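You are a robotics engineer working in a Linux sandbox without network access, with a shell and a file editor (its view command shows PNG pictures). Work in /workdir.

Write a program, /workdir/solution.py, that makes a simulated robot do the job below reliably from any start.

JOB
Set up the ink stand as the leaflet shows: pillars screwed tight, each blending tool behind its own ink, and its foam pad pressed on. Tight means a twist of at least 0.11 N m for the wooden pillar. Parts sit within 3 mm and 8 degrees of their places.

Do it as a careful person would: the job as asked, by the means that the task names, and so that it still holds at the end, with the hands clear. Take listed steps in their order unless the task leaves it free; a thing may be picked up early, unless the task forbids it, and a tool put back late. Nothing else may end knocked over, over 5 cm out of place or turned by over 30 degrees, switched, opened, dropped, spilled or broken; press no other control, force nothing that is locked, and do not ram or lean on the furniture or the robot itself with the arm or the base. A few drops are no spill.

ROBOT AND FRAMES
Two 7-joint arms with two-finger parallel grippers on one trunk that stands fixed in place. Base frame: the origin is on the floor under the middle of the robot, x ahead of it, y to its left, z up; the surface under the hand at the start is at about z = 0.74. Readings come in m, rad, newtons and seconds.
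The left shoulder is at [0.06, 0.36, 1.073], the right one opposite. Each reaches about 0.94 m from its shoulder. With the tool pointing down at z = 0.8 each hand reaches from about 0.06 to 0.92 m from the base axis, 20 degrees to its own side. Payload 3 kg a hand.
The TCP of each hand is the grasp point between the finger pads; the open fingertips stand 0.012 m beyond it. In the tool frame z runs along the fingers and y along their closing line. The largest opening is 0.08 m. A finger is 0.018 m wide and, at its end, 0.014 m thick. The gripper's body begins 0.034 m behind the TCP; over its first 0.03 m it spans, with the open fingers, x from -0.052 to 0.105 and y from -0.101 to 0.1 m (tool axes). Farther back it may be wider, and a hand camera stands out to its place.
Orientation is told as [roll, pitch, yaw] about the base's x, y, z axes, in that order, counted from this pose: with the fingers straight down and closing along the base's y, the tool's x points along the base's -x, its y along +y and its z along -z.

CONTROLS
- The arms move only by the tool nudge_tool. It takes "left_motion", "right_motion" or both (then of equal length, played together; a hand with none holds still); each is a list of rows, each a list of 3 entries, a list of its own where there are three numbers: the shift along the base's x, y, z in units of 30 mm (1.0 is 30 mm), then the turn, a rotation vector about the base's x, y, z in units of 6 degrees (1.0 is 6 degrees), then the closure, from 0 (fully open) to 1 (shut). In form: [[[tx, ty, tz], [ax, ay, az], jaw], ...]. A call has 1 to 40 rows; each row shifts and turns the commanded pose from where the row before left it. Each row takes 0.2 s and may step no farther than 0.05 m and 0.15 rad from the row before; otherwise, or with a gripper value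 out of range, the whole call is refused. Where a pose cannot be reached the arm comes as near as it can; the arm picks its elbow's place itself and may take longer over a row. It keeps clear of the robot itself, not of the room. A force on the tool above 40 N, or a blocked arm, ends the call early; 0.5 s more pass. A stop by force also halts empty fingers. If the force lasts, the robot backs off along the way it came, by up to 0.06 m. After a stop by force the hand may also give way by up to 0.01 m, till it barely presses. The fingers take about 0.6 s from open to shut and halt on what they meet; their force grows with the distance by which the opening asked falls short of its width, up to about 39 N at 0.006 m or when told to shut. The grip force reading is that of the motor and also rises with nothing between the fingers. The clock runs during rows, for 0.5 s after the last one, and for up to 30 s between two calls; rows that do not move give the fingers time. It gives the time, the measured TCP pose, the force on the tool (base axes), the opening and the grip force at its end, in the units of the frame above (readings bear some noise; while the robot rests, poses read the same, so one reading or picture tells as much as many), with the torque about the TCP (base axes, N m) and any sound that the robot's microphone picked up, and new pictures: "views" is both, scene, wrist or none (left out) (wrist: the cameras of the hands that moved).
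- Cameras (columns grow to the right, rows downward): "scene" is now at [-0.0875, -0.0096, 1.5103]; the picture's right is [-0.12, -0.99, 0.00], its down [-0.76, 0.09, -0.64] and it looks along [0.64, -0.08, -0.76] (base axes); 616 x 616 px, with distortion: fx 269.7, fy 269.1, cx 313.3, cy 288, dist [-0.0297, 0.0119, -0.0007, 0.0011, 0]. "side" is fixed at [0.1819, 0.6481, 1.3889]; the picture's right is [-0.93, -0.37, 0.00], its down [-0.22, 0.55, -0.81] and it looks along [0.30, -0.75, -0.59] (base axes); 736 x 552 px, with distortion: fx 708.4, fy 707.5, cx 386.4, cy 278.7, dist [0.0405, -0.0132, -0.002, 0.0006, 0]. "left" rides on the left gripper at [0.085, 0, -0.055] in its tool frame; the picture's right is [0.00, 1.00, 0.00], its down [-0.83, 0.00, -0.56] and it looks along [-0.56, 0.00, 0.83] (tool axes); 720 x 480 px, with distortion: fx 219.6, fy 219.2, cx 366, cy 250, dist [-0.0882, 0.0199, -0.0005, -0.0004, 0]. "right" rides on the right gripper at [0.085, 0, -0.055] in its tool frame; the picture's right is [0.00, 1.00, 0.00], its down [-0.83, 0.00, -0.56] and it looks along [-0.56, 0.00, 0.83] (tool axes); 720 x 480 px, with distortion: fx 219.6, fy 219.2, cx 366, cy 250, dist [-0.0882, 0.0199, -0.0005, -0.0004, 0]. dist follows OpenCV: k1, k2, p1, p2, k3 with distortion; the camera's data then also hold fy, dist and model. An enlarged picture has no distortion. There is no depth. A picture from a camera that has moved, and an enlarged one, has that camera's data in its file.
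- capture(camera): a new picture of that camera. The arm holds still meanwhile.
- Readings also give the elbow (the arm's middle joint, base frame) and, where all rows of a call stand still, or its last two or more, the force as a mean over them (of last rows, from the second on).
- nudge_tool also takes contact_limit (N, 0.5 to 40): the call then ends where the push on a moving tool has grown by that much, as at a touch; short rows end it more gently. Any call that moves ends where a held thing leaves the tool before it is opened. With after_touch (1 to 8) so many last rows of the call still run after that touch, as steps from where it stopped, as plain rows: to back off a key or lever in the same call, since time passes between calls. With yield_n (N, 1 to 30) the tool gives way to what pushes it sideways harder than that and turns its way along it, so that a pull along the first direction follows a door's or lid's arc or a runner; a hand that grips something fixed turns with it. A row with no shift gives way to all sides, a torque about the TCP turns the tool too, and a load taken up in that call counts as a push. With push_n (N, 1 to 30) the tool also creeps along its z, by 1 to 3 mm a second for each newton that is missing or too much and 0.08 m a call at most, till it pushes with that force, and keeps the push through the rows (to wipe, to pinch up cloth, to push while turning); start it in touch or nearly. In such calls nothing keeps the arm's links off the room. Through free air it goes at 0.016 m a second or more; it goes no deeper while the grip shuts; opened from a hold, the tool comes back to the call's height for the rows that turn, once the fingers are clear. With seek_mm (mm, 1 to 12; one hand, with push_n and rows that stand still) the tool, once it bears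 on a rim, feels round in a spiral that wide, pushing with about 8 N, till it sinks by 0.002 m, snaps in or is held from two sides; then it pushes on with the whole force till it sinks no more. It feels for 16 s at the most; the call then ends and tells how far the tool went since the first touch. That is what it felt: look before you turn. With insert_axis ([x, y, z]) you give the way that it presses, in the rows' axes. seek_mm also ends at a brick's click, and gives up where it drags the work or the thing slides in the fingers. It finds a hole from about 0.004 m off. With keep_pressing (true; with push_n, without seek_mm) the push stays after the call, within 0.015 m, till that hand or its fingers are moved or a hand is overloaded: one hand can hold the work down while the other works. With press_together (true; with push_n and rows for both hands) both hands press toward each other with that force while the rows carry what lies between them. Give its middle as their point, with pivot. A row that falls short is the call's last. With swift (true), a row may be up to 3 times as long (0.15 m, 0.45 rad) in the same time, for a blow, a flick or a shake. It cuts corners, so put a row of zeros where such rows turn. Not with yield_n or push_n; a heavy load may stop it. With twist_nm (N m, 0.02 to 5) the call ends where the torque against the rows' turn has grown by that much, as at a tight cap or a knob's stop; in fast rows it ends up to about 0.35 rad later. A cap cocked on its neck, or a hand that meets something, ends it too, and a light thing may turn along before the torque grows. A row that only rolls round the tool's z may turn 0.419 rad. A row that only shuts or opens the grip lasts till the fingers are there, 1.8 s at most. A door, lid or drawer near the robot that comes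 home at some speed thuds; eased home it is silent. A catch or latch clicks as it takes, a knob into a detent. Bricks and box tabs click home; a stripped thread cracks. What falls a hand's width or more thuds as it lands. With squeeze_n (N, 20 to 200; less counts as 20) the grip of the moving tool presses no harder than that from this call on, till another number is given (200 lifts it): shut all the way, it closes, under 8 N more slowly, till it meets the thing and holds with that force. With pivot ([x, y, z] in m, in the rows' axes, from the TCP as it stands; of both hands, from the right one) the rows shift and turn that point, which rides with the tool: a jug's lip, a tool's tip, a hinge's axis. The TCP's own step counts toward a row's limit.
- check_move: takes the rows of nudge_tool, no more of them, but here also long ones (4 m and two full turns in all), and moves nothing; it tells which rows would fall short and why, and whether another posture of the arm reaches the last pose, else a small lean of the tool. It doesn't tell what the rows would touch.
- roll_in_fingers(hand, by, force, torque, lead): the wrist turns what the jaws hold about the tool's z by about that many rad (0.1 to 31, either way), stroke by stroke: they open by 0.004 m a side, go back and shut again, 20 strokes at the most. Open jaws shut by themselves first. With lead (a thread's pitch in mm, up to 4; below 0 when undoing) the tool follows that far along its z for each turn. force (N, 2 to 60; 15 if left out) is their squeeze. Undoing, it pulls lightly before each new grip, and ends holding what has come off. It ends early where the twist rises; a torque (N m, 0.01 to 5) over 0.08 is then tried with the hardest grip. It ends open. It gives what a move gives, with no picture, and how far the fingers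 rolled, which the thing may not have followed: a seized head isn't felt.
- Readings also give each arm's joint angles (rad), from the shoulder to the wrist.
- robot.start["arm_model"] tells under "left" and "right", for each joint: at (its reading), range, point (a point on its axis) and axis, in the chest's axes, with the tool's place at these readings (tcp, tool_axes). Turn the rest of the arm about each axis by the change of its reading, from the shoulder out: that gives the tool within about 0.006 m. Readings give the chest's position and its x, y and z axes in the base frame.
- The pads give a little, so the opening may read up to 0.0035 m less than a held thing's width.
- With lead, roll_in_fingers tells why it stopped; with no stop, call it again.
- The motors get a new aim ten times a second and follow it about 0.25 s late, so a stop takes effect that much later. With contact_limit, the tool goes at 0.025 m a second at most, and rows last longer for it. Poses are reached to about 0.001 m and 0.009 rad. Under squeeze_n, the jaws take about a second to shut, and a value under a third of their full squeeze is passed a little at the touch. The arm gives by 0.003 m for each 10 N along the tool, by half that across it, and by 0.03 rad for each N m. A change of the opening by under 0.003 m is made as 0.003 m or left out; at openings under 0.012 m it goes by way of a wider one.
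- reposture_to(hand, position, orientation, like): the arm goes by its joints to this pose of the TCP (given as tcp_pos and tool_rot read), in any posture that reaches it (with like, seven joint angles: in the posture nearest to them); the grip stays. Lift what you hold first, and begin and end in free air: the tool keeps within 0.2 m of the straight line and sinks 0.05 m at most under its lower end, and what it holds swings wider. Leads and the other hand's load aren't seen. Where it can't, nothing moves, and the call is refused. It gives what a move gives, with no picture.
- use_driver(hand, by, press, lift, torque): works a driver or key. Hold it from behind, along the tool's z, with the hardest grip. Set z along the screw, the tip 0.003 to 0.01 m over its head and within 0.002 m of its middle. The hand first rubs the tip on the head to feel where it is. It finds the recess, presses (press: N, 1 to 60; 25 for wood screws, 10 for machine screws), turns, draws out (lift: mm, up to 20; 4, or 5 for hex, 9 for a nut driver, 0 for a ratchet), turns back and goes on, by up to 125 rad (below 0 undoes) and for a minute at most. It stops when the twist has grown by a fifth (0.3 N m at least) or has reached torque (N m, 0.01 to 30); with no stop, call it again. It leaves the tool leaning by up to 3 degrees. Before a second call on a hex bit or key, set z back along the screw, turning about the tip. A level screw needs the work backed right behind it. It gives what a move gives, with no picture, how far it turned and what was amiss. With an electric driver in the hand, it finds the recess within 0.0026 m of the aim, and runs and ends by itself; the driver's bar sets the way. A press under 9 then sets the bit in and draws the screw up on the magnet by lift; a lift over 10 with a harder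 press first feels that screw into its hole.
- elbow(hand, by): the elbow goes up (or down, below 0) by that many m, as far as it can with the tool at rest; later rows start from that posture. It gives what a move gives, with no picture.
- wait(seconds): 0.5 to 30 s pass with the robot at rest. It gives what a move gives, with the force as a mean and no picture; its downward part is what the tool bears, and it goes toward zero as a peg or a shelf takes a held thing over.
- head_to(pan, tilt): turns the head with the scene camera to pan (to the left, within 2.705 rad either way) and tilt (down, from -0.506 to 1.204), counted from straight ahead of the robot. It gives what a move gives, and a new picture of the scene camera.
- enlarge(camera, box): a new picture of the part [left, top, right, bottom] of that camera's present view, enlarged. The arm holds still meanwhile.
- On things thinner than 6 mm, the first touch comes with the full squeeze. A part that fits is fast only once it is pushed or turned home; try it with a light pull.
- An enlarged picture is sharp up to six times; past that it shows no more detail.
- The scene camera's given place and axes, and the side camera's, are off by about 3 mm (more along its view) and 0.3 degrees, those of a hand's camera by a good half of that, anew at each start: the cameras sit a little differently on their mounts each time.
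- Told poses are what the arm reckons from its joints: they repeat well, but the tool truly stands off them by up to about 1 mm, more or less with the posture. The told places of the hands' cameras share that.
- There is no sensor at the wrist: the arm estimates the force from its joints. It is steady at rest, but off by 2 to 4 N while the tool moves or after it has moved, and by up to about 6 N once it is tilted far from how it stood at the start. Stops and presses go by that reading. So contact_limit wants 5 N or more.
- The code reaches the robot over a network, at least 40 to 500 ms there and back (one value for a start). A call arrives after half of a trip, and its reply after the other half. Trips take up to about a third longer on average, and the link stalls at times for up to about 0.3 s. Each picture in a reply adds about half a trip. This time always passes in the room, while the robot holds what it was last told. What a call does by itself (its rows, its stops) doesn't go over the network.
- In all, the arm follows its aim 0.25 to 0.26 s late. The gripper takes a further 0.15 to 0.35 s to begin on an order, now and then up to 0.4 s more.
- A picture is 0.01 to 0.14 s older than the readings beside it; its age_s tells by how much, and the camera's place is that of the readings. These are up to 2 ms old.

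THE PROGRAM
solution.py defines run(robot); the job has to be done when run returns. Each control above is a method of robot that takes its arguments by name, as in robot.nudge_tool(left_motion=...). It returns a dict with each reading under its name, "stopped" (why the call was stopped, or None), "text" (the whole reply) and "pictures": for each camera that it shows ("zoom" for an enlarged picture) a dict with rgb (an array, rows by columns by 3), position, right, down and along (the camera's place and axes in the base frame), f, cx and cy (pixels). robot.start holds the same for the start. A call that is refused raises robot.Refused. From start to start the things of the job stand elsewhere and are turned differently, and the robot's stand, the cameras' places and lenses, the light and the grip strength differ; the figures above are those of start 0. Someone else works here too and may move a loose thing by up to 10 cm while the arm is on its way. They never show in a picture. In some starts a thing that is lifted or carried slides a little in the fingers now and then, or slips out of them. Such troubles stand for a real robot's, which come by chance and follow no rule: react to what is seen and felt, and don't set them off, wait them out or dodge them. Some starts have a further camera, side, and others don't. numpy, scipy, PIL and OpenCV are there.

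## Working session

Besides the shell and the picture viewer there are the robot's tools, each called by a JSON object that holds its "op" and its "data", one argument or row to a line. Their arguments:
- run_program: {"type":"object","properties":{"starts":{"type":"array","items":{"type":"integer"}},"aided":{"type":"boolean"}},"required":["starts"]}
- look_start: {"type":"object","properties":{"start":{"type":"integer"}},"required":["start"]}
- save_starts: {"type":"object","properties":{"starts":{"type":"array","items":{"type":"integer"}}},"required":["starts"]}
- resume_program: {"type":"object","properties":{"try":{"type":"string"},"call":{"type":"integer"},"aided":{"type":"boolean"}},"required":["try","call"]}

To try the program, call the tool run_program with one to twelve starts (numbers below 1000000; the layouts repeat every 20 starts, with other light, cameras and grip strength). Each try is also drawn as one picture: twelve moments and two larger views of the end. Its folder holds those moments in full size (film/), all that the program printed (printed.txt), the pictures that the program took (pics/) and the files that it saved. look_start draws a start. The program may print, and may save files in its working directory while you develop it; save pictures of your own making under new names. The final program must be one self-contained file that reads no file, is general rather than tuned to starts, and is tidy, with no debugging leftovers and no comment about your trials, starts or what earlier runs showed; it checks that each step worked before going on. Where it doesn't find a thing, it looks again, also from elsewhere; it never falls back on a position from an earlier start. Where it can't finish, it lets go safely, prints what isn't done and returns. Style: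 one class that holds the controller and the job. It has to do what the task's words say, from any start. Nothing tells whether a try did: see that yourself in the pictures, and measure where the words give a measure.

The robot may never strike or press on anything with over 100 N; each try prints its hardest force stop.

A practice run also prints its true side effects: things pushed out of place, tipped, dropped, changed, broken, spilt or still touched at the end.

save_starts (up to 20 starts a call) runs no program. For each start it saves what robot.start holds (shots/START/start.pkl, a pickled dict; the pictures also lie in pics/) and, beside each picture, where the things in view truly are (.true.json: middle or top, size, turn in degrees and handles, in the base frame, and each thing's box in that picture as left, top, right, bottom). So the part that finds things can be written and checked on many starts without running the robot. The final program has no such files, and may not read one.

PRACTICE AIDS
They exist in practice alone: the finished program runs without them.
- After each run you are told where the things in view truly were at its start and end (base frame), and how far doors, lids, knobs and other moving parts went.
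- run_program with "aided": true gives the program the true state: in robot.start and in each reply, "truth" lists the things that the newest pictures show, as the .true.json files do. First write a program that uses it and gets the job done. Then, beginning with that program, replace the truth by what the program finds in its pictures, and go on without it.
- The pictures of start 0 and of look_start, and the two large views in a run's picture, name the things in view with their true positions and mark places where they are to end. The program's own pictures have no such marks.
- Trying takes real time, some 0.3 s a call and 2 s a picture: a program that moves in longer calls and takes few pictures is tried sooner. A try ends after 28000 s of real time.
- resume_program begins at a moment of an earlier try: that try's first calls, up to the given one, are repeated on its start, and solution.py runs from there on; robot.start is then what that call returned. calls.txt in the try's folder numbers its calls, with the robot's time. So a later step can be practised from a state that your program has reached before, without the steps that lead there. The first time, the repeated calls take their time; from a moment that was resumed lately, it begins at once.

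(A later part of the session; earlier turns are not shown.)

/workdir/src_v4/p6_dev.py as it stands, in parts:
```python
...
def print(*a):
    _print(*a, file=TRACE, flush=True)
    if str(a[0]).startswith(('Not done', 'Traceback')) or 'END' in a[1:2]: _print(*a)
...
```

{"op": "run_program", "data": {
  "starts": [70,71,72,73,74,75],
  "aided": false
}}

```text
start 70: the program ran to its end; ended at 1116 s after 583 calls; force stops 0; side effects: none; picture: runs/036_start70/film.png
truly, at the start (base frame, m): five hole rail middle [0.705, -0.03, 0.764], turned -90.0 degrees; brown ink cube middle [0.621, -0.32, 0.76], turned -54.0 degrees; brown blending tool middle [0.64, 0.225, 0.793], turned -90.0 degrees; brown foam pad middle [0.555, 0.24, 0.755], turned -90.0 degrees; blue ink cube middle [0.662, -0.41, 0.757], turned 30.0 degrees; blue blending tool middle [0.7, 0.2, 0.793], turned -90.0 degrees; blue foam pad middle [0.485, 0.27, 0.755], turned -90.0 degrees; green ink cube middle [0.648, -0.238, 0.76], turned -22.0 degrees; green blending tool middle [0.7, 0.25, 0.793], turned -90.0 degrees; green foam pad middle [0.555, 0.3, 0.755], turned -90.0 degrees; red ink cube middle [0.569, -0.226, 0.76], turned -15.0 degrees; red blending tool middle [0.64, 0.275, 0.793], turned -90.0 degrees; red foam pad middle [0.471, 0.199, 0.755], turned -46.0 degrees; yellow ink cube middle [0.485, -0.27, 0.76], turned -80.0 degrees; yellow blending tool middle [0.7, 0.3, 0.793], turned -90.0 degrees; yellow foam pad middle [0.559, 0.163, 0.755], turned -109.0 degrees
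truly, at the end (base frame, m): five hole rail middle [0.605, -0.031, 0.838], turned -90.0 degrees; brown ink cube middle [0.543, 0.057, 0.771], turned -90.0 degrees; brown blending tool middle [0.606, 0.056, 0.824], turned -90.0 degrees; brown foam pad middle [0.606, 0.057, 0.863], turned -135.0 degrees; blue ink cube middle [0.543, 0.014, 0.771], turned 90.0 degrees; blue blending tool middle [0.606, 0.012, 0.824], turned -90.0 degrees; blue foam pad middle [0.606, 0.013, 0.863], turned -90.0 degrees; green ink cube middle [0.544, -0.031, 0.771], turned -90.0 degrees; green blending tool middle [0.605, -0.031, 0.824], turned -90.0 degrees; green foam pad middle [0.604, -0.03, 0.863], turned -110.0 degrees; red ink cube middle [0.544, -0.074, 0.771], turned -90.0 degrees; red blending tool middle [0.606, -0.075, 0.824], turned -90.0 degrees; red foam pad middle [0.607, -0.075, 0.863], turned -46.0 degrees; yellow ink cube middle [0.543, -0.118, 0.771], turned 180.0 degrees; yellow blending tool middle [0.605, -0.119, 0.824], turned -90.0 degrees; yellow foam pad middle [0.606, -0.119, 0.863], turned -139.0 degrees
Setback: stopped in row 3 (right hand): the held thing left the tool; the commanded pose is now the measured one

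start 71: the program ran to its end; ended at 1200 s after 557 calls; force stops 0; side effects: none; picture: runs/036_start71/film.png
truly, at the start (base frame, m): five hole rail middle [0.655, -0.03, 0.764], turned -90.0 degrees; brown ink cube middle [0.431, 0.071, 0.76], turned -19.0 degrees; brown blending tool middle [0.59, 0.225, 0.793], turned -90.0 degrees; brown foam pad middle [0.505, 0.24, 0.755], turned -90.0 degrees; blue ink cube middle [0.428, 0.006, 0.76], turned 112.0 degrees; blue blending tool middle [0.65, 0.2, 0.793], turned -90.0 degrees; blue foam pad middle [0.423, 0.284, 0.755], turned 65.0 degrees; green ink cube middle [0.406, -0.146, 0.76], turned -71.0 degrees; green blending tool middle [0.65, 0.25, 0.793], turned -90.0 degrees; green foam pad middle [0.488, 0.293, 0.755], turned 17.0 degrees; red ink cube middle [0.584, -0.389, 0.76], turned 29.0 degrees; red blending tool middle [0.59, 0.275, 0.793], turned -90.0 degrees; red foam pad middle [0.438, 0.195, 0.755], turned -102.0 degrees; yellow ink cube middle [0.559, -0.255, 0.76], turned -179.0 degrees; yellow blending tool middle [0.65, 0.3, 0.793], turned -90.0 degrees; yellow foam pad middle [0.505, 0.18, 0.755], turned -90.0 degrees
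truly, at the end (base frame, m): five hole rail middle [0.555, -0.031, 0.838], turned -90.0 degrees; brown ink cube middle [0.493, 0.058, 0.771], turned 0.0 degrees; brown blending tool middle [0.556, 0.057, 0.824], turned -90.0 degrees; brown foam pad middle [0.556, 0.058, 0.863], turned -135.0 degrees; blue ink cube middle [0.494, 0.013, 0.771], turned 90.0 degrees; blue blending tool middle [0.556, 0.013, 0.824], turned -90.0 degrees; blue foam pad middle [0.556, 0.013, 0.863], turned 67.0 degrees; green ink cube middle [0.493, -0.03, 0.771], turned -178.0 degrees; green blending tool middle [0.556, -0.031, 0.824], turned -90.0 degrees; green foam pad middle [0.556, -0.032, 0.863], turned 18.0 degrees; red ink cube middle [0.494, -0.074, 0.771], turned -1.0 degrees; red blending tool middle [0.555, -0.075, 0.824], turned -90.0 degrees; red foam pad middle [0.555, -0.075, 0.863], turned -103.0 degrees; yellow ink cube middle [0.493, -0.118, 0.771], turned 90.0 degrees; yellow blending tool middle [0.556, -0.119, 0.824], turned -90.0 degrees; yellow foam pad middle [0.556, -0.119, 0.863], turned -150.0 degrees
Setback: the cube is not where it was

start 72: the program ran to its end; ended at 1051 s after 549 calls; force stops 0; side effects: none; picture: runs/036_start72/film.png
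truly, at the start (base frame, m): five hole rail middle [0.655, -0.08, 0.764], turned -90.0 degrees; brown ink cube middle [0.399, -0.116, 0.76], turned 155.0 degrees; brown blending tool middle [0.59, 0.175, 0.793], turned -90.0 degrees; brown foam pad middle [0.492, 0.188, 0.755], turned -15.0 degrees; blue ink cube middle [0.632, -0.335, 0.76], turned 137.0 degrees; blue blending tool middle [0.65, 0.15, 0.793], turned -90.0 degrees; blue foam pad middle [0.435, 0.22, 0.755], turned -90.0 degrees; green ink cube middle [0.712, -0.326, 0.755], turned 72.0 degrees; green blending tool middle [0.65, 0.2, 0.793], turned -90.0 degrees; green foam pad middle [0.505, 0.25, 0.755], turned -90.0 degrees; red ink cube middle [0.548, -0.392, 0.76], turned 75.0 degrees; red blending tool middle [0.59, 0.225, 0.793], turned -90.0 degrees; red foam pad middle [0.435, 0.16, 0.755], turned -90.0 degrees; yellow ink cube middle [0.386, -0.306, 0.756], turned 0.0 degrees; yellow blending tool middle [0.65, 0.25, 0.793], turned -90.0 degrees; yellow foam pad middle [0.505, 0.13, 0.755], turned -90.0 degrees
truly, at the end (base frame, m): five hole rail middle [0.555, -0.08, 0.838], turned -90.0 degrees; brown ink cube middle [0.493, 0.008, 0.771], turned 180.0 degrees; brown blending tool middle [0.554, 0.008, 0.824], turned -90.0 degrees; brown foam pad middle [0.554, 0.007, 0.863], turned -45.0 degrees; blue ink cube middle [0.493, -0.036, 0.771], turned 90.0 degrees; blue blending tool middle [0.554, -0.037, 0.824], turned -89.0 degrees; blue foam pad middle [0.555, -0.036, 0.863], turned -90.0 degrees; green ink cube middle [0.493, -0.081, 0.771], turned 90.0 degrees; green blending tool middle [0.555, -0.081, 0.824], turned -90.0 degrees; green foam pad middle [0.555, -0.081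, 0.863], turned -108.0 degrees; red ink cube middle [0.493, -0.124, 0.771], turned 0.0 degrees; red blending tool middle [0.556, -0.125, 0.824], turned -90.0 degrees; red foam pad middle [0.555, -0.125, 0.863], turned -90.0 degrees; yellow ink cube middle [0.493, -0.169, 0.771], turned -179.0 degrees; yellow blending tool middle [0.554, -0.169, 0.824], turned -91.0 degrees; yellow foam pad middle [0.554, -0.169, 0.863], turned -135.0 degrees

start 73: the program ran to its end; ended at 1205 s after 643 calls; force stops 0; side effects: none; picture: runs/036_start73/film.png
truly, at the start (base frame, m): five hole rail middle [0.555, -0.03, 0.764], turned -90.0 degrees; brown ink cube middle [0.302, -0.23, 0.76], turned -100.0 degrees; brown blending tool middle [0.49, 0.225, 0.793], turned -90.0 degrees; brown foam pad middle [0.405, 0.24, 0.755], turned -90.0 degrees; blue ink cube middle [0.49, -0.255, 0.76], turned -153.0 degrees; blue blending tool middle [0.55, 0.2, 0.793], turned -90.0 degrees; blue foam pad middle [0.335, 0.27, 0.755], turned -90.0 degrees; green ink cube middle [0.299, -0.346, 0.76], turned 85.0 degrees; green blending tool middle [0.55, 0.25, 0.793], turned -90.0 degrees; green foam pad middle [0.405, 0.3, 0.755], turned -90.0 degrees; red ink cube middle [0.488, -0.381, 0.76], turned 145.0 degrees; red blending tool middle [0.49, 0.275, 0.793], turned -90.0 degrees; red foam pad middle [0.335, 0.21, 0.755], turned -90.0 degrees; yellow ink cube middle [0.434, -0.267, 0.76], turned -93.0 degrees; yellow blending tool middle [0.55, 0.3, 0.793], turned -90.0 degrees; yellow foam pad middle [0.405, 0.18, 0.755], turned -90.0 degrees
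truly, at the end (base frame, m): five hole rail middle [0.455, -0.031, 0.838], turned -90.0 degrees; brown ink cube middle [0.394, 0.057, 0.771], turned 90.0 degrees; brown blending tool middle [0.454, 0.057, 0.824], turned -90.0 degrees; brown foam pad middle [0.453, 0.058, 0.863], turned -84.0 degrees; blue ink cube middle [0.393, 0.014, 0.771], turned 90.0 degrees; blue blending tool middle [0.455, 0.014, 0.824], turned -90.0 degrees; blue foam pad middle [0.455, 0.014, 0.863], turned -74.0 degrees; green ink cube middle [0.393, -0.03, 0.771], turned -90.0 degrees; green blending tool middle [0.455, -0.031, 0.824], turned -90.0 degrees; green foam pad middle [0.456, -0.031, 0.863], turned -108.0 degrees; red ink cube middle [0.393, -0.074, 0.771], turned 88.0 degrees; red blending tool middle [0.455, -0.076, 0.824], turned -90.0 degrees; red foam pad middle [0.455, -0.075, 0.863], turned -91.0 degrees; yellow ink cube middle [0.394, -0.118, 0.771], turned 179.0 degrees; yellow blending tool middle [0.456, -0.119, 0.824], turned -82.0 degrees; yellow foam pad middle [0.455, -0.119, 0.863], turned -91.0 degrees
Setback: stopped in row 2 (left hand): the held thing left the tool; the commanded pose is now the measured one

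start 74: the program ran to its end; ended at 990 s after 508 calls; force stops 0; side effects: none; picture: runs/036_start74/film.png
truly, at the start (base frame, m): five hole rail middle [0.705, 0.07, 0.764], turned -90.0 degrees; brown ink cube middle [0.461, -0.234, 0.76], turned 79.0 degrees; brown blending tool middle [0.64, 0.325, 0.793], turned -90.0 degrees; brown foam pad middle [0.555, 0.34, 0.755], turned -90.0 degrees; blue ink cube middle [0.476, -0.043, 0.76], turned -176.0 degrees; blue blending tool middle [0.7, 0.3, 0.793], turned -90.0 degrees; blue foam pad middle [0.485, 0.37, 0.755], turned -90.0 degrees; green ink cube middle [0.431, -0.292, 0.756], turned 58.0 degrees; green blending tool middle [0.7, 0.35, 0.793], turned -90.0 degrees; green foam pad middle [0.536, 0.389, 0.755], turned -96.0 degrees; red ink cube middle [0.637, -0.116, 0.76], turned 176.0 degrees; red blending tool middle [0.64, 0.375, 0.793], turned -90.0 degrees; red foam pad middle [0.465, 0.3, 0.755], turned -89.0 degrees; yellow ink cube middle [0.702, -0.29, 0.76], turned -44.0 degrees; yellow blending tool middle [0.7, 0.4, 0.793], turned -90.0 degrees; yellow foam pad middle [0.555, 0.28, 0.755], turned -90.0 degrees
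truly, at the end (base frame, m): five hole rail middle [0.605, 0.069, 0.838], turned -90.0 degrees; brown ink cube middle [0.543, 0.158, 0.771], turned 89.0 degrees; brown blending tool middle [0.606, 0.158, 0.824], turned -89.0 degrees; brown foam pad middle [0.606, 0.158, 0.863], turned -90.0 degrees; blue ink cube middle [0.543, 0.113, 0.771], turned -180.0 degrees; blue blending tool middle [0.605, 0.113, 0.824], turned -90.0 degrees; blue foam pad middle [0.605, 0.113, 0.863], turned -135.0 degrees; green ink cube middle [0.544, 0.07, 0.771], turned 90.0 degrees; green blending tool middle [0.605, 0.069, 0.824], turned -89.0 degrees; green foam pad middle [0.606, 0.07, 0.863], turned -111.0 degrees; red ink cube middle [0.544, 0.025, 0.771], turned 90.0 degrees; red blending tool middle [0.605, 0.025, 0.824], turned -90.0 degrees; red foam pad middle [0.605, 0.026, 0.863], turned -90.0 degrees; yellow ink cube middle [0.544, -0.018, 0.771], turned -90.0 degrees; yellow blending tool middle [0.605, -0.019, 0.824], turned -90.0 degrees; yellow foam pad middle [0.605, -0.019, 0.863], turned -135.0 degrees

start 75: the program ran to its end; ended at 1189 s after 626 calls; force stops 0; side effects: none; picture: runs/036_start75/film.png
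truly, at the start (base frame, m): five hole rail middle [0.555, 0.02, 0.764], turned -90.0 degrees; brown ink cube middle [0.462, -0.348, 0.76], turned 34.0 degrees; brown blending tool middle [0.49, 0.275, 0.793], turned -90.0 degrees; brown foam pad middle [0.405, 0.29, 0.755], turned -90.0 degrees; blue ink cube middle [0.3, -0.328, 0.76], turned -169.0 degrees; blue blending tool middle [0.55, 0.25, 0.793], turned -90.0 degrees; blue foam pad middle [0.344, 0.313, 0.755], turned -9.0 degrees; green ink cube middle [0.498, -0.182, 0.76], turned -22.0 degrees; green blending tool middle [0.55, 0.3, 0.793], turned -90.0 degrees; green foam pad middle [0.405, 0.35, 0.755], turned -90.0 degrees; red ink cube middle [0.315, -0.102, 0.76], turned -131.0 degrees; red blending tool middle [0.49, 0.325, 0.793], turned -90.0 degrees; red foam pad middle [0.335, 0.26, 0.755], turned -90.0 degrees; yellow ink cube middle [0.41, -0.33, 0.76], turned 94.0 degrees; yellow blending tool middle [0.55, 0.35, 0.793], turned -90.0 degrees; yellow foam pad middle [0.424, 0.211, 0.755], turned 127.0 degrees
truly, at the end (base frame, m): five hole rail middle [0.455, 0.02, 0.838], turned -90.0 degrees; brown ink cube middle [0.394, 0.108, 0.771], turned -89.0 degrees; brown blending tool middle [0.454, 0.108, 0.824], turned -90.0 degrees; brown foam pad middle [0.454, 0.108, 0.863], turned -90.0 degrees; blue ink cube middle [0.394, 0.064, 0.771], turned -90.0 degrees; blue blending tool middle [0.455, 0.064, 0.824], turned -90.0 degrees; blue foam pad middle [0.454, 0.064, 0.863], turned -9.0 degrees; green ink cube middle [0.394, 0.019, 0.771], turned -90.0 degrees; green blending tool middle [0.454, 0.02, 0.824], turned -90.0 degrees; green foam pad middle [0.454, 0.02, 0.863], turned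 -90.0 degrees; red ink cube middle [0.394, -0.024, 0.771], turned -90.0 degrees; red blending tool middle [0.456, -0.023, 0.824], turned -90.0 degrees; red foam pad middle [0.455, -0.023, 0.863], turned -75.0 degrees; yellow ink cube middle [0.394, -0.069, 0.771], turned -90.0 degrees; yellow blending tool middle [0.455, -0.067, 0.824], turned -90.0 degrees; yellow foam pad middle [0.455, -0.066, 0.863], turned 127.0 degrees
Setback: the pad looks different from every side
```

```bash
cd /workdir; cp solution.py dev/final_036.py; ls runs/036_start70 runs/036_start70/film; for s in 70 71 72 73 74 75; do echo == $s; grep -n "roll_in\|left the tool" runs/036_start$s/calls.txt | cut -c1-220; done
```

```text
runs/036_start70:
calls.txt
film
film.png
pics
printed.txt
solution.py

runs/036_start70/film:
00_0s.png
01_22s.png
02_53s.png
03_77s.png
04_133s.png
05_169s.png
06_313s.png
07_402s.png
08_573s.png
09_707s.png
10_921s.png
11_1116s.png
== 70
122:122 247.2 s roll_in_fingers
123:123 281.6 s roll_in_fingers
211:211 500.2 s roll_in_fingers
212:212 544.3 s roll_in_fingers
== 71
99:99 240.4 s roll_in_fingers
100:100 289.4 s roll_in_fingers
142:142 428.4 s roll_in_fingers
143:143 465.7 s roll_in_fingers
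== 72
118:118 237.2 s roll_in_fingers
119:119 283.0 s roll_in_fingers
160:160 407.5 s roll_in_fingers
161:161 453.4 s roll_in_fingers
== 73
154:154 314.1 s roll_in_fingers
155:155 360.7 s roll_in_fingers
211:211 518.5 s roll_in_fingers
212:212 564.6 s roll_in_fingers
== 74
102:102 225.8 s roll_in_fingers
103:103 272.0 s roll_in_fingers
125:125 366.4 s roll_in_fingers
126:126 402.8 s roll_in_fingers
== 75
115:115 243.4 s roll_in_fingers
116:116 279.7 s roll_in_fingers
164:164 416.1 s roll_in_fingers
165:165 462.5 s roll_in_fingers
```

View /workdir/runs/036_start75/film.png

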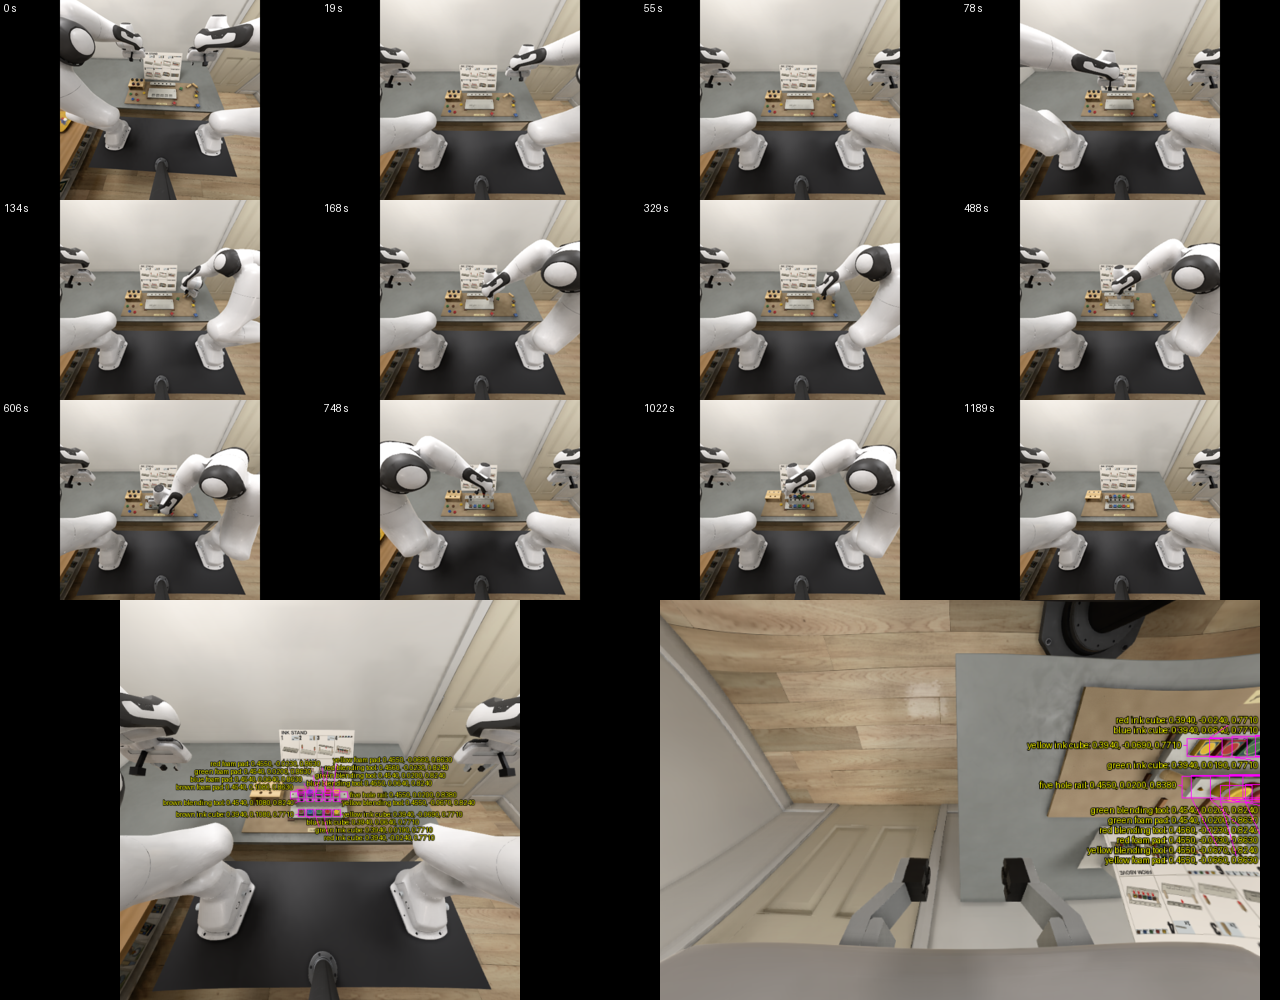

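{"op": "run_program", "data": {
  "starts": [84,85,87,88,89,81,82,86],
  "aided": false
}}

```text
start 84: the program ran to its end; ended at 1283 s after 612 calls; force stops 0; side effects: none; picture: runs/037_start84/film.png
truly, at the start (base frame, m): five hole rail middle [0.555, 0.02, 0.764], turned -90.0 degrees; brown ink cube middle [0.283, 0.023, 0.755], turned 93.0 degrees; brown blending tool middle [0.49, 0.275, 0.793], turned -90.0 degrees; brown foam pad middle [0.389, 0.28, 0.755], turned 163.0 degrees; blue ink cube middle [0.361, -0.223, 0.76], turned -88.0 degrees; blue blending tool middle [0.55, 0.25, 0.793], turned -90.0 degrees; blue foam pad middle [0.335, 0.32, 0.755], turned -90.0 degrees; green ink cube middle [0.486, -0.343, 0.76], turned 112.0 degrees; green blending tool middle [0.55, 0.3, 0.793], turned -90.0 degrees; green foam pad middle [0.405, 0.35, 0.755], turned -90.0 degrees; red ink cube middle [0.579, -0.265, 0.76], turned 79.0 degrees; red blending tool middle [0.49, 0.325, 0.793], turned -90.0 degrees; red foam pad middle [0.335, 0.26, 0.755], turned -90.0 degrees; yellow ink cube middle [0.496, -0.241, 0.76], turned 177.0 degrees; yellow blending tool middle [0.55, 0.35, 0.793], turned -90.0 degrees; yellow foam pad middle [0.405, 0.23, 0.755], turned -90.0 degrees
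truly, at the end (base frame, m): five hole rail middle [0.455, 0.02, 0.838], turned -90.0 degrees; brown ink cube middle [0.393, 0.108, 0.771], turned -90.0 degrees; brown blending tool middle [0.455, 0.108, 0.824], turned -89.0 degrees; brown foam pad middle [0.455, 0.108, 0.863], turned 162.0 degrees; blue ink cube middle [0.394, 0.064, 0.771], turned 89.0 degrees; blue blending tool middle [0.455, 0.065, 0.824], turned -90.0 degrees; blue foam pad middle [0.456, 0.065, 0.863], turned -166.0 degrees; green ink cube middle [0.394, 0.02, 0.771], turned 0.0 degrees; green blending tool middle [0.456, 0.019, 0.824], turned -90.0 degrees; green foam pad middle [0.455, 0.019, 0.863], turned -90.0 degrees; red ink cube middle [0.394, -0.024, 0.771], turned 90.0 degrees; red blending tool middle [0.456, -0.023, 0.824], turned -90.0 degrees; red foam pad middle [0.456, -0.022, 0.863], turned -70.0 degrees; yellow ink cube middle [0.394, -0.068, 0.771], turned 90.0 degrees; yellow blending tool middle [0.455, -0.068, 0.824], turned -91.0 degrees; yellow foam pad middle [0.455, -0.068, 0.863], turned -135.0 degrees
Setback: the pad is not where it was

start 85: the program ran to its end; ended at 1106 s after 566 calls; force stops 0; side effects: none; picture: runs/037_start85/film.png
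truly, at the start (base frame, m): five hole rail middle [0.705, -0.08, 0.764], turned -90.0 degrees; brown ink cube middle [0.56, -0.423, 0.76], turned -173.0 degrees; brown blending tool middle [0.64, 0.175, 0.793], turned -90.0 degrees; brown foam pad middle [0.555, 0.19, 0.755], turned -90.0 degrees; blue ink cube middle [0.638, -0.459, 0.757], turned 52.0 degrees; blue blending tool middle [0.7, 0.15, 0.793], turned -90.0 degrees; blue foam pad middle [0.485, 0.22, 0.755], turned -90.0 degrees; green ink cube middle [0.477, -0.189, 0.76], turned -15.0 degrees; green blending tool middle [0.7, 0.2, 0.793], turned -90.0 degrees; green foam pad middle [0.539, 0.247, 0.755], turned -76.0 degrees; red ink cube middle [0.66, -0.356, 0.76], turned 117.0 degrees; red blending tool middle [0.64, 0.225, 0.793], turned -90.0 degrees; red foam pad middle [0.485, 0.16, 0.755], turned -90.0 degrees; yellow ink cube middle [0.491, -0.441, 0.76], turned -71.0 degrees; yellow blending tool middle [0.7, 0.25, 0.793], turned -90.0 degrees; yellow foam pad middle [0.555, 0.13, 0.755], turned -90.0 degrees
truly, at the end (base frame, m): five hole rail middle [0.605, -0.08, 0.838], turned -90.0 degrees; brown ink cube middle [0.544, 0.008, 0.771], turned 90.0 degrees; brown blending tool middle [0.605, 0.008, 0.824], turned -90.0 degrees; brown foam pad middle [0.605, 0.008, 0.863], turned -86.0 degrees; blue ink cube middle [0.543, -0.036, 0.771], turned -1.0 degrees; blue blending tool middle [0.605, -0.036, 0.824], turned -90.0 degrees; blue foam pad middle [0.605, -0.036, 0.863], turned -90.0 degrees; green ink cube middle [0.543, -0.08, 0.771], turned 0.0 degrees; green blending tool middle [0.605, -0.081, 0.824], turned -91.0 degrees; green foam pad middle [0.605, -0.08, 0.863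], turned -77.0 degrees; red ink cube middle [0.543, -0.124, 0.771], turned 90.0 degrees; red blending tool middle [0.606, -0.125, 0.824], turned -91.0 degrees; red foam pad middle [0.606, -0.124, 0.863], turned -135.0 degrees; yellow ink cube middle [0.543, -0.168, 0.771], turned 180.0 degrees; yellow blending tool middle [0.605, -0.168, 0.824], turned -90.0 degrees; yellow foam pad middle [0.605, -0.168, 0.863], turned -135.0 degrees
Setback: stopped in row 4 (right hand): the held thing left the tool; the commanded pose is now the measured one

start 87: the program ran to its end; ended at 1005 s after 525 calls; force stops 0; side effects: none; picture: runs/037_start87/film.png
truly, at the start (base frame, m): five hole rail middle [0.555, -0.08, 0.764], turned -90.0 degrees; brown ink cube middle [0.337, -0.292, 0.76], turned 170.0 degrees; brown blending tool middle [0.49, 0.175, 0.793], turned -90.0 degrees; brown foam pad middle [0.422, 0.185, 0.755], turned 116.0 degrees; blue ink cube middle [0.324, -0.055, 0.76], turned -167.0 degrees; blue blending tool middle [0.55, 0.15, 0.793], turned -90.0 degrees; blue foam pad middle [0.335, 0.22, 0.755], turned -90.0 degrees; green ink cube middle [0.485, -0.463, 0.755], turned 90.0 degrees; green blending tool middle [0.55, 0.2, 0.793], turned -90.0 degrees; green foam pad middle [0.405, 0.25, 0.755], turned -90.0 degrees; red ink cube middle [0.299, -0.111, 0.76], turned -18.0 degrees; red blending tool middle [0.49, 0.225, 0.793], turned -90.0 degrees; red foam pad middle [0.335, 0.16, 0.755], turned -90.0 degrees; yellow ink cube middle [0.362, -0.44, 0.76], turned 57.0 degrees; yellow blending tool middle [0.55, 0.25, 0.793], turned -90.0 degrees; yellow foam pad middle [0.417, 0.117, 0.755], turned 77.0 degrees
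truly, at the end (base frame, m): five hole rail middle [0.455, -0.081, 0.838], turned -90.0 degrees; brown ink cube middle [0.394, 0.008, 0.771], turned 0.0 degrees; brown blending tool middle [0.455, 0.007, 0.824], turned -90.0 degrees; brown foam pad middle [0.457, 0.007, 0.863], turned 116.0 degrees; blue ink cube middle [0.394, -0.036, 0.771], turned -90.0 degrees; blue blending tool middle [0.455, -0.038, 0.824], turned -90.0 degrees; blue foam pad middle [0.455, -0.038, 0.863], turned -105.0 degrees; green ink cube middle [0.393, -0.08, 0.771], turned 0.0 degrees; green blending tool middle [0.455, -0.082, 0.824], turned -90.0 degrees; green foam pad middle [0.455, -0.082, 0.863], turned -109.0 degrees; red ink cube middle [0.394, -0.125, 0.771], turned 90.0 degrees; red blending tool middle [0.455, -0.126, 0.824], turned -90.0 degrees; red foam pad middle [0.455, -0.126, 0.863], turned -90.0 degrees; yellow ink cube middle [0.394, -0.168, 0.771], turned 180.0 degrees; yellow blending tool middle [0.455, -0.17, 0.824], turned -90.0 degrees; yellow foam pad middle [0.456, -0.169, 0.863], turned 137.0 degrees

start 88: the program ran to its end; ended at 1096 s after 586 calls; force stops 0; side effects: none; picture: runs/037_start88/film.png
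truly, at the start (base frame, m): five hole rail middle [0.555, -0.03, 0.764], turned -90.0 degrees; brown ink cube middle [0.489, -0.332, 0.76], turned -178.0 degrees; brown blending tool middle [0.49, 0.225, 0.793], turned -90.0 degrees; brown foam pad middle [0.405, 0.24, 0.755], turned -90.0 degrees; blue ink cube middle [0.313, -0.149, 0.76], turned -15.0 degrees; blue blending tool middle [0.55, 0.2, 0.793], turned -90.0 degrees; blue foam pad middle [0.349, 0.265, 0.755], turned -45.0 degrees; green ink cube middle [0.344, -0.372, 0.76], turned -90.0 degrees; green blending tool middle [0.55, 0.25, 0.793], turned -90.0 degrees; green foam pad middle [0.405, 0.3, 0.755], turned -90.0 degrees; red ink cube middle [0.566, -0.347, 0.76], turned 166.0 degrees; red blending tool middle [0.49, 0.275, 0.793], turned -90.0 degrees; red foam pad middle [0.335, 0.21, 0.755], turned -90.0 degrees; yellow ink cube middle [0.294, -0.413, 0.755], turned -116.0 degrees; yellow blending tool middle [0.55, 0.3, 0.793], turned -90.0 degrees; yellow foam pad middle [0.405, 0.18, 0.755], turned -90.0 degrees
truly, at the end (base frame, m): five hole rail middle [0.455, -0.031, 0.838], turned -90.0 degrees; brown ink cube middle [0.394, 0.058, 0.771], turned 90.0 degrees; brown blending tool middle [0.454, 0.056, 0.824], turned -91.0 degrees; brown foam pad middle [0.455, 0.056, 0.863], turned -135.0 degrees; blue ink cube middle [0.393, 0.013, 0.771], turned -1.0 degrees; blue blending tool middle [0.455, 0.012, 0.824], turned -91.0 degrees; blue foam pad middle [0.454, 0.012, 0.863], turned -46.0 degrees; green ink cube middle [0.394, -0.03, 0.771], turned 90.0 degrees; green blending tool middle [0.455, -0.031, 0.824], turned -90.0 degrees; green foam pad middle [0.454, -0.03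, 0.863], turned -110.0 degrees; red ink cube middle [0.394, -0.075, 0.771], turned 90.0 degrees; red blending tool middle [0.455, -0.075, 0.824], turned -90.0 degrees; red foam pad middle [0.455, -0.074, 0.863], turned -90.0 degrees; yellow ink cube middle [0.393, -0.118, 0.771], turned -90.0 degrees; yellow blending tool middle [0.456, -0.119, 0.824], turned -90.0 degrees; yellow foam pad middle [0.456, -0.119, 0.863], turned -135.0 degrees

start 89: the program ran to its end; ended at 1248 s after 586 calls; force stops 0; side effects: none; picture: runs/037_start89/film.png
truly, at the start (base frame, m): five hole rail middle [0.655, 0.02, 0.764], turned -90.0 degrees; brown ink cube middle [0.382, -0.106, 0.755], turned 176.0 degrees; brown blending tool middle [0.59, 0.275, 0.793], turned -90.0 degrees; brown foam pad middle [0.488, 0.292, 0.755], turned -171.0 degrees; blue ink cube middle [0.43, 0.073, 0.76], turned -84.0 degrees; blue blending tool middle [0.65, 0.25, 0.793], turned -90.0 degrees; blue foam pad middle [0.435, 0.32, 0.755], turned -90.0 degrees; green ink cube middle [0.639, -0.336, 0.76], turned 19.0 degrees; green blending tool middle [0.65, 0.3, 0.793], turned -90.0 degrees; green foam pad middle [0.505, 0.35, 0.755], turned -90.0 degrees; red ink cube middle [0.536, -0.242, 0.76], turned -134.0 degrees; red blending tool middle [0.59, 0.325, 0.793], turned -90.0 degrees; red foam pad middle [0.435, 0.26, 0.755], turned -90.0 degrees; yellow ink cube middle [0.439, -0.309, 0.76], turned -10.0 degrees; yellow blending tool middle [0.65, 0.35, 0.793], turned -90.0 degrees; yellow foam pad middle [0.487, 0.242, 0.755], turned 102.0 degrees
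truly, at the end (base frame, m): five hole rail middle [0.555, 0.02, 0.838], turned -90.0 degrees; brown ink cube middle [0.492, 0.107, 0.771], turned 0.0 degrees; brown blending tool middle [0.555, 0.107, 0.824], turned -89.0 degrees; brown foam pad middle [0.555, 0.107, 0.863], turned 107.0 degrees; blue ink cube middle [0.493, 0.063, 0.771], turned -90.0 degrees; blue blending tool middle [0.556, 0.064, 0.824], turned -90.0 degrees; blue foam pad middle [0.556, 0.064, 0.863], turned -91.0 degrees; green ink cube middle [0.493, 0.019, 0.771], turned 0.0 degrees; green blending tool middle [0.555, 0.02, 0.824], turned -90.0 degrees; green foam pad middle [0.554, 0.021, 0.863], turned -108.0 degrees; red ink cube middle [0.493, -0.025, 0.771], turned 90.0 degrees; red blending tool middle [0.555, -0.025, 0.824], turned -90.0 degrees; red foam pad middle [0.554, -0.024, 0.863], turned -90.0 degrees; yellow ink cube middle [0.493, -0.069, 0.771], turned -90.0 degrees; yellow blending tool middle [0.556, -0.069, 0.824], turned -90.0 degrees; yellow foam pad middle [0.555, -0.068, 0.863], turned 93.0 degrees
Setback: the cube did not take the press

start 81: the program ran to its end; ended at 1155 s after 636 calls; force stops 0; side effects: none; picture: runs/037_start81/film.png
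truly, at the start (base frame, m): five hole rail middle [0.655, -0.03, 0.764], turned -90.0 degrees; brown ink cube middle [0.422, -0.095, 0.76], turned 153.0 degrees; brown blending tool middle [0.59, 0.225, 0.793], turned -90.0 degrees; brown foam pad middle [0.505, 0.24, 0.755], turned -90.0 degrees; blue ink cube middle [0.552, -0.304, 0.76], turned 82.0 degrees; blue blending tool middle [0.65, 0.2, 0.793], turned -90.0 degrees; blue foam pad middle [0.435, 0.27, 0.755], turned -90.0 degrees; green ink cube middle [0.574, -0.36, 0.76], turned 72.0 degrees; green blending tool middle [0.65, 0.25, 0.793], turned -90.0 degrees; green foam pad middle [0.505, 0.3, 0.755], turned -90.0 degrees; red ink cube middle [0.384, -0.329, 0.756], turned -60.0 degrees; red blending tool middle [0.59, 0.275, 0.793], turned -90.0 degrees; red foam pad middle [0.435, 0.21, 0.755], turned -90.0 degrees; yellow ink cube middle [0.628, -0.278, 0.76], turned 105.0 degrees; yellow blending tool middle [0.65, 0.3, 0.793], turned -90.0 degrees; yellow foam pad middle [0.505, 0.18, 0.755], turned -90.0 degrees
truly, at the end (base frame, m): five hole rail middle [0.555, -0.03, 0.838], turned -90.0 degrees; brown ink cube middle [0.493, 0.057, 0.771], turned 90.0 degrees; brown blending tool middle [0.554, 0.058, 0.824], turned -90.0 degrees; brown foam pad middle [0.554, 0.059, 0.863], turned -103.0 degrees; blue ink cube middle [0.493, 0.014, 0.771], turned 90.0 degrees; blue blending tool middle [0.554, 0.014, 0.824], turned -90.0 degrees; blue foam pad middle [0.554, 0.014, 0.863], turned -90.0 degrees; green ink cube middle [0.494, -0.031, 0.771], turned 0.0 degrees; green blending tool middle [0.555, -0.03, 0.824], turned -90.0 degrees; green foam pad middle [0.555, -0.03, 0.863],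 turned -134.0 degrees; red ink cube middle [0.493, -0.075, 0.771], turned 92.0 degrees; red blending tool middle [0.554, -0.074, 0.824], turned -90.0 degrees; red foam pad middle [0.553, -0.074, 0.863], turned -90.0 degrees; yellow ink cube middle [0.494, -0.119, 0.771], turned 90.0 degrees; yellow blending tool middle [0.555, -0.118, 0.824], turned -90.0 degrees; yellow foam pad middle [0.554, -0.117, 0.863], turned -135.0 degrees
Setback: the pillar is not where it was

start 82: the program ran to its end; ended at 1043 s after 543 calls; force stops 0; side effects: none; picture: runs/037_start82/film.png
truly, at the start (base frame, m): five hole rail middle [0.705, 0.02, 0.764], turned -90.0 degrees; brown ink cube middle [0.584, -0.163, 0.76], turned 100.0 degrees; brown blending tool middle [0.64, 0.275, 0.793], turned -90.0 degrees; brown foam pad middle [0.555, 0.29, 0.755], turned -90.0 degrees; blue ink cube middle [0.466, -0.159, 0.76], turned -51.0 degrees; blue blending tool middle [0.7, 0.25, 0.793], turned -90.0 degrees; blue foam pad middle [0.485, 0.32, 0.755], turned -90.0 degrees; green ink cube middle [0.432, -0.259, 0.755], turned -2.0 degrees; green blending tool middle [0.7, 0.3, 0.793], turned -90.0 degrees; green foam pad middle [0.555, 0.35, 0.755], turned -90.0 degrees; red ink cube middle [0.543, -0.25, 0.76], turned -77.0 degrees; red blending tool middle [0.64, 0.325, 0.793], turned -90.0 degrees; red foam pad middle [0.485, 0.26, 0.755], turned -90.0 degrees; yellow ink cube middle [0.667, -0.162, 0.76], turned -90.0 degrees; yellow blending tool middle [0.7, 0.35, 0.793], turned -90.0 degrees; yellow foam pad middle [0.548, 0.224, 0.755], turned -166.0 degrees
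truly, at the end (base frame, m): five hole rail middle [0.606, 0.02, 0.838], turned -90.0 degrees; brown ink cube middle [0.543, 0.107, 0.771], turned 0.0 degrees; brown blending tool middle [0.605, 0.108, 0.824], turned -70.0 degrees; brown foam pad middle [0.605, 0.107, 0.863], turned -70.0 degrees; blue ink cube middle [0.543, 0.064, 0.771], turned 180.0 degrees; blue blending tool middle [0.606, 0.064, 0.824], turned -135.0 degrees; blue foam pad middle [0.606, 0.065, 0.863], turned -89.0 degrees; green ink cube middle [0.543, 0.02, 0.771], turned -180.0 degrees; green blending tool middle [0.606, 0.019, 0.824], turned -99.0 degrees; green foam pad middle [0.607, 0.019, 0.863], turned -111.0 degrees; red ink cube middle [0.542, -0.024, 0.771], turned -90.0 degrees; red blending tool middle [0.605, -0.025, 0.824], turned -80.0 degrees; red foam pad middle [0.605, -0.024, 0.863], turned -140.0 degrees; yellow ink cube middle [0.543, -0.068, 0.771], turned -180.0 degrees; yellow blending tool middle [0.606, -0.069, 0.824], turned -93.0 degrees; yellow foam pad middle [0.607, -0.069, 0.863], turned 163.0 degrees

start 86: the program ran to its end; ended at 1356 s after 680 calls; force stops 0; side effects: none; picture: runs/037_start86/film.png
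truly, at the start (base frame, m): five hole rail middle [0.605, -0.08, 0.764], turned -90.0 degrees; brown ink cube middle [0.377, -0.057, 0.76], turned 64.0 degrees; brown blending tool middle [0.54, 0.175, 0.793], turned -90.0 degrees; brown foam pad middle [0.456, 0.2, 0.755], turned 22.0 degrees; blue ink cube middle [0.346, -0.435, 0.76], turned 41.0 degrees; blue blending tool middle [0.6, 0.15, 0.793], turned -90.0 degrees; blue foam pad middle [0.385, 0.22, 0.755], turned -90.0 degrees; green ink cube middle [0.365, -0.31, 0.76], turned -61.0 degrees; green blending tool middle [0.6, 0.2, 0.793], turned -90.0 degrees; green foam pad middle [0.455, 0.25, 0.755], turned -90.0 degrees; red ink cube middle [0.573, -0.326, 0.76], turned -118.0 degrees; red blending tool middle [0.54, 0.225, 0.793], turned -90.0 degrees; red foam pad middle [0.385, 0.16, 0.755], turned -90.0 degrees; yellow ink cube middle [0.406, -0.436, 0.76], turned -68.0 degrees; yellow blending tool middle [0.6, 0.25, 0.793], turned -90.0 degrees; yellow foam pad middle [0.468, 0.135, 0.755], turned -78.0 degrees
truly, at the end (base frame, m): five hole rail middle [0.506, -0.081, 0.838], turned -90.0 degrees; brown ink cube middle [0.444, 0.007, 0.771], turned 90.0 degrees; brown blending tool middle [0.506, 0.006, 0.824], turned -89.0 degrees; brown foam pad middle [0.507, 0.006, 0.863], turned -17.0 degrees; blue ink cube middle [0.443, -0.036, 0.771], turned -91.0 degrees; blue blending tool middle [0.505, -0.037, 0.824], turned -90.0 degrees; blue foam pad middle [0.506, -0.037, 0.863], turned -89.0 degrees; green ink cube middle [0.444, -0.081, 0.771], turned 0.0 degrees; green blending tool middle [0.506, -0.081, 0.824], turned -90.0 degrees; green foam pad middle [0.505, -0.08, 0.863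], turned -135.0 degrees; red ink cube middle [0.444, -0.124, 0.771], turned -91.0 degrees; red blending tool middle [0.506, -0.126, 0.824], turned -90.0 degrees; red foam pad middle [0.506, -0.125, 0.863], turned -90.0 degrees; yellow ink cube middle [0.444, -0.169, 0.771], turned -90.0 degrees; yellow blending tool middle [0.506, -0.169, 0.824], turned -90.0 degrees; yellow foam pad middle [0.506, -0.169, 0.863], turned -33.0 degrees
Setback: stopped (right hand): the held thing left the tool; the commanded pose is now the measured one
Setback: stopped (right hand): the held thing left the tool; the commanded pose is now the measured one
```

```bash
cd /workdir; cat dev/mont.py; for d in runs/036_* runs/037_*; do echo $d $(ls $d/pics/*.png | wc -l) $(ls $d/pics/*.png | sort -V | tail -2); done; tail -12 runs/037_start86/calls.txt; sed -n 1,12p runs/037_start86/calls.txt
```

```text
import sys
from PIL import Image, ImageDraw
out=sys.argv[1]; cols=int(sys.argv[2]); sc=float(sys.argv[3]); fs=sys.argv[4:]
ims=[Image.open(f).convert('RGB') for f in fs]
ims=[i.resize((int(i.width*sc),int(i.height*sc)),Image.LANCZOS) for i in ims]
w=max(i.width for i in ims); h=max(i.height for i in ims)
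W=Image.new('RGB',(w*cols,h*((len(ims)+cols-1)//cols)))
for k,(i,f) in enumerate(zip(ims,fs)):
    ImageDraw.Draw(i).text((2,2),'/'.join(f.split('/')[-3::2]) if f.count('/')>=2 else f,fill=(255,0,255))
    W.paste(i,((k%cols)*w,(k//cols)*h))
W.save(out)
runs/036_start70 94 runs/036_start70/pics/619_zoom.png runs/036_start70/pics/623_zoom.png
runs/036_start71 92 runs/036_start71/pics/595_zoom.png runs/036_start71/pics/599_zoom.png
runs/036_start72 88 runs/036_start72/pics/583_zoom.png runs/036_start72/pics/587_zoom.png
runs/036_start73 98 runs/036_start73/pics/683_zoom.png runs/036_start73/pics/687_zoom.png
runs/036_start74 83 runs/036_start74/pics/540_zoom.png runs/036_start74/pics/544_zoom.png
runs/036_start75 99 runs/036_start75/pics/664_zoom.png runs/036_start75/pics/668_zoom.png
runs/037_start81 103 runs/037_start81/pics/673_zoom.png runs/037_start81/pics/677_zoom.png
runs/037_start82 93 runs/037_start82/pics/575_zoom.png runs/037_start82/pics/579_zoom.png
runs/037_start84 96 runs/037_start84/pics/652_zoom.png runs/037_start84/pics/656_zoom.png
runs/037_start85 92 runs/037_start85/pics/601_zoom.png runs/037_start85/pics/605_zoom.png
runs/037_start86 104 runs/037_start86/pics/722_zoom.png runs/037_start86/pics/726_zoom.png
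runs/037_start87 85 runs/037_start87/pics/558_zoom.png runs/037_start87/pics/562_zoom.png
runs/037_start88 89 runs/037_start88/pics/622_zoom.png runs/037_start88/pics/626_zoom.png
runs/037_start89 99 runs/037_start89/pics/624_zoom.png runs/037_start89/pics/629_zoom.png
669 1339.2 s reposture_to
670 1340.2 s nudge_tool
671 1340.4 s enlarge
672 1341.6 s nudge_tool
673 1343.3 s reposture_to
674 1344.4 s nudge_tool
675 1344.6 s enlarge
676 1346.9 s nudge_tool
677 1349.7 s reposture_to
678 1351.5 s nudge_tool
679 1354.4 s reposture_to
680 1356.2 s nudge_tool
1 1.1 s nudge_tool
2 3.2 s reposture_to
3 4.3 s nudge_tool
4 5.4 s nudge_tool
5 6.5 s nudge_tool
6 8.4 s reposture_to
7 9.6 s nudge_tool
8 10.8 s head_to
9 11.1 s enlarge
10 12.2 s enlarge
11 13.0 s enlarge
12 14.7 s nudge_tool
```

```bash
cd /workdir && python dev/mont.py /tmp/ends.png 4 0.55 $(for d in runs/036_* runs/037_*; do ls $d/pics/*.png | sort -V | tail -1; done) && python -c "
from PIL import Image; print(Image.open('/tmp/ends.png').size)"
```

```text
(1584, 1060)
```

View /tmp/ends.png

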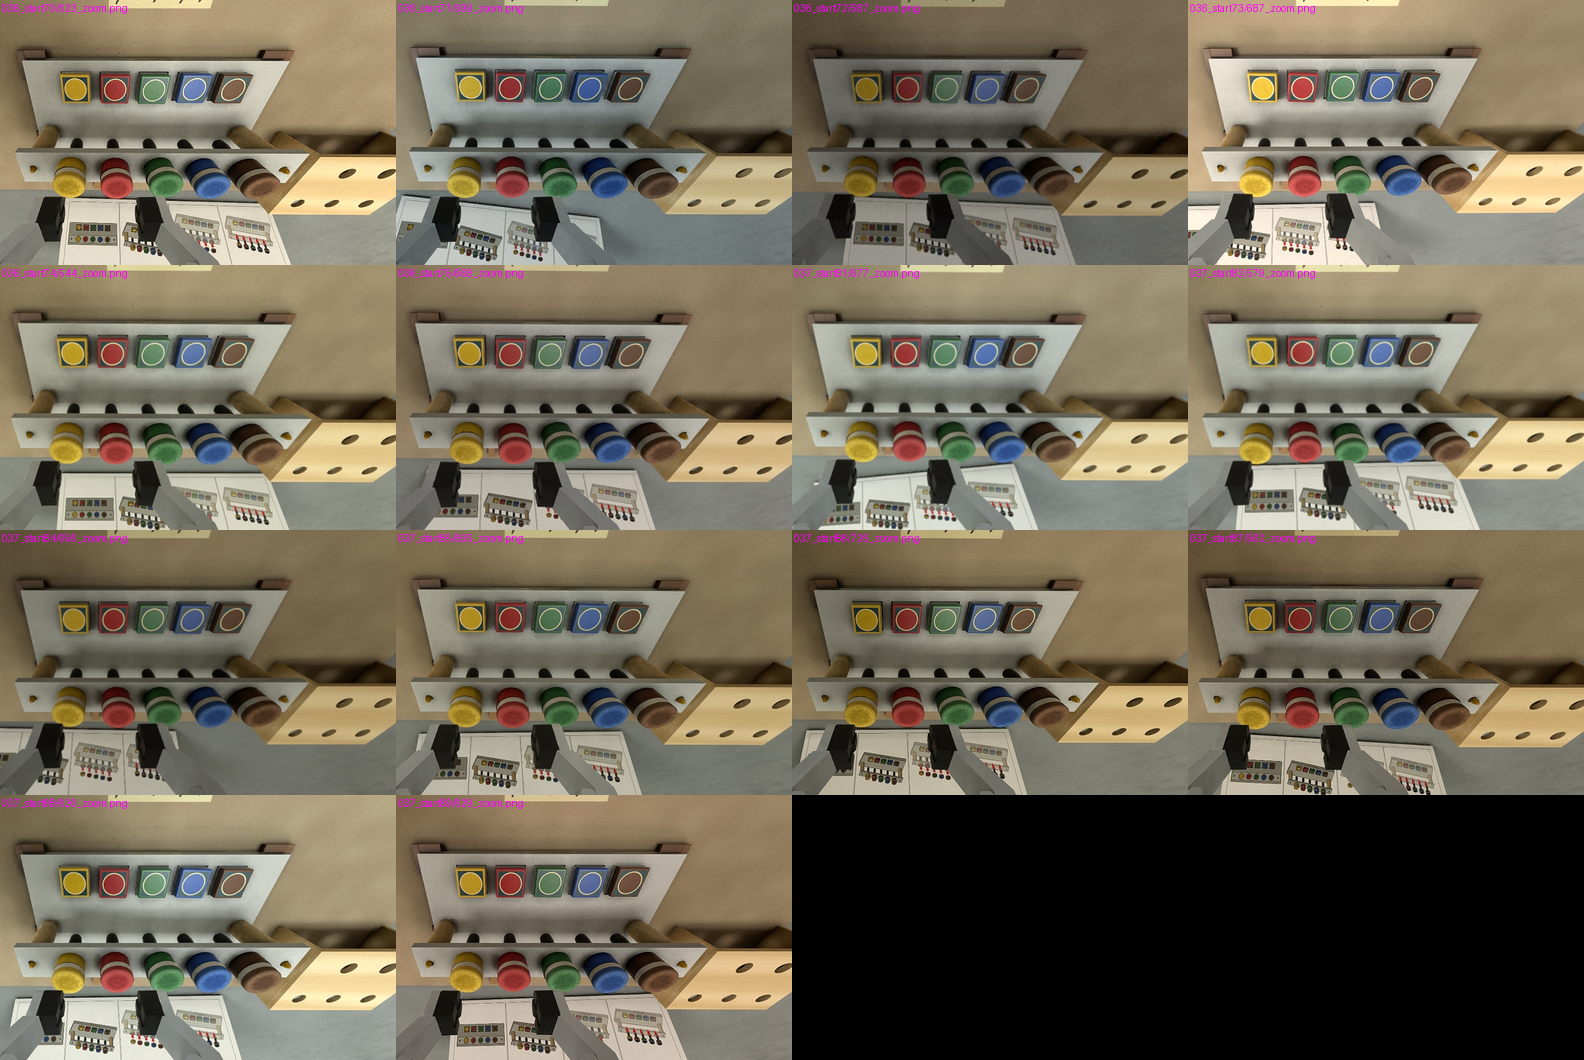

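```bash
cd /workdir && python dev/mont.py /tmp/m86.png 8 0.27 $(ls runs/037_start86/pics/*zoom.png | sort -V | sed -n 18,65p) && python dev/mont.py /tmp/m89.png 8 0.27 $(ls runs/037_start89/pics/*zoom.png | sort -V | sed -n 22,61p)
```

```text
(no output)
```

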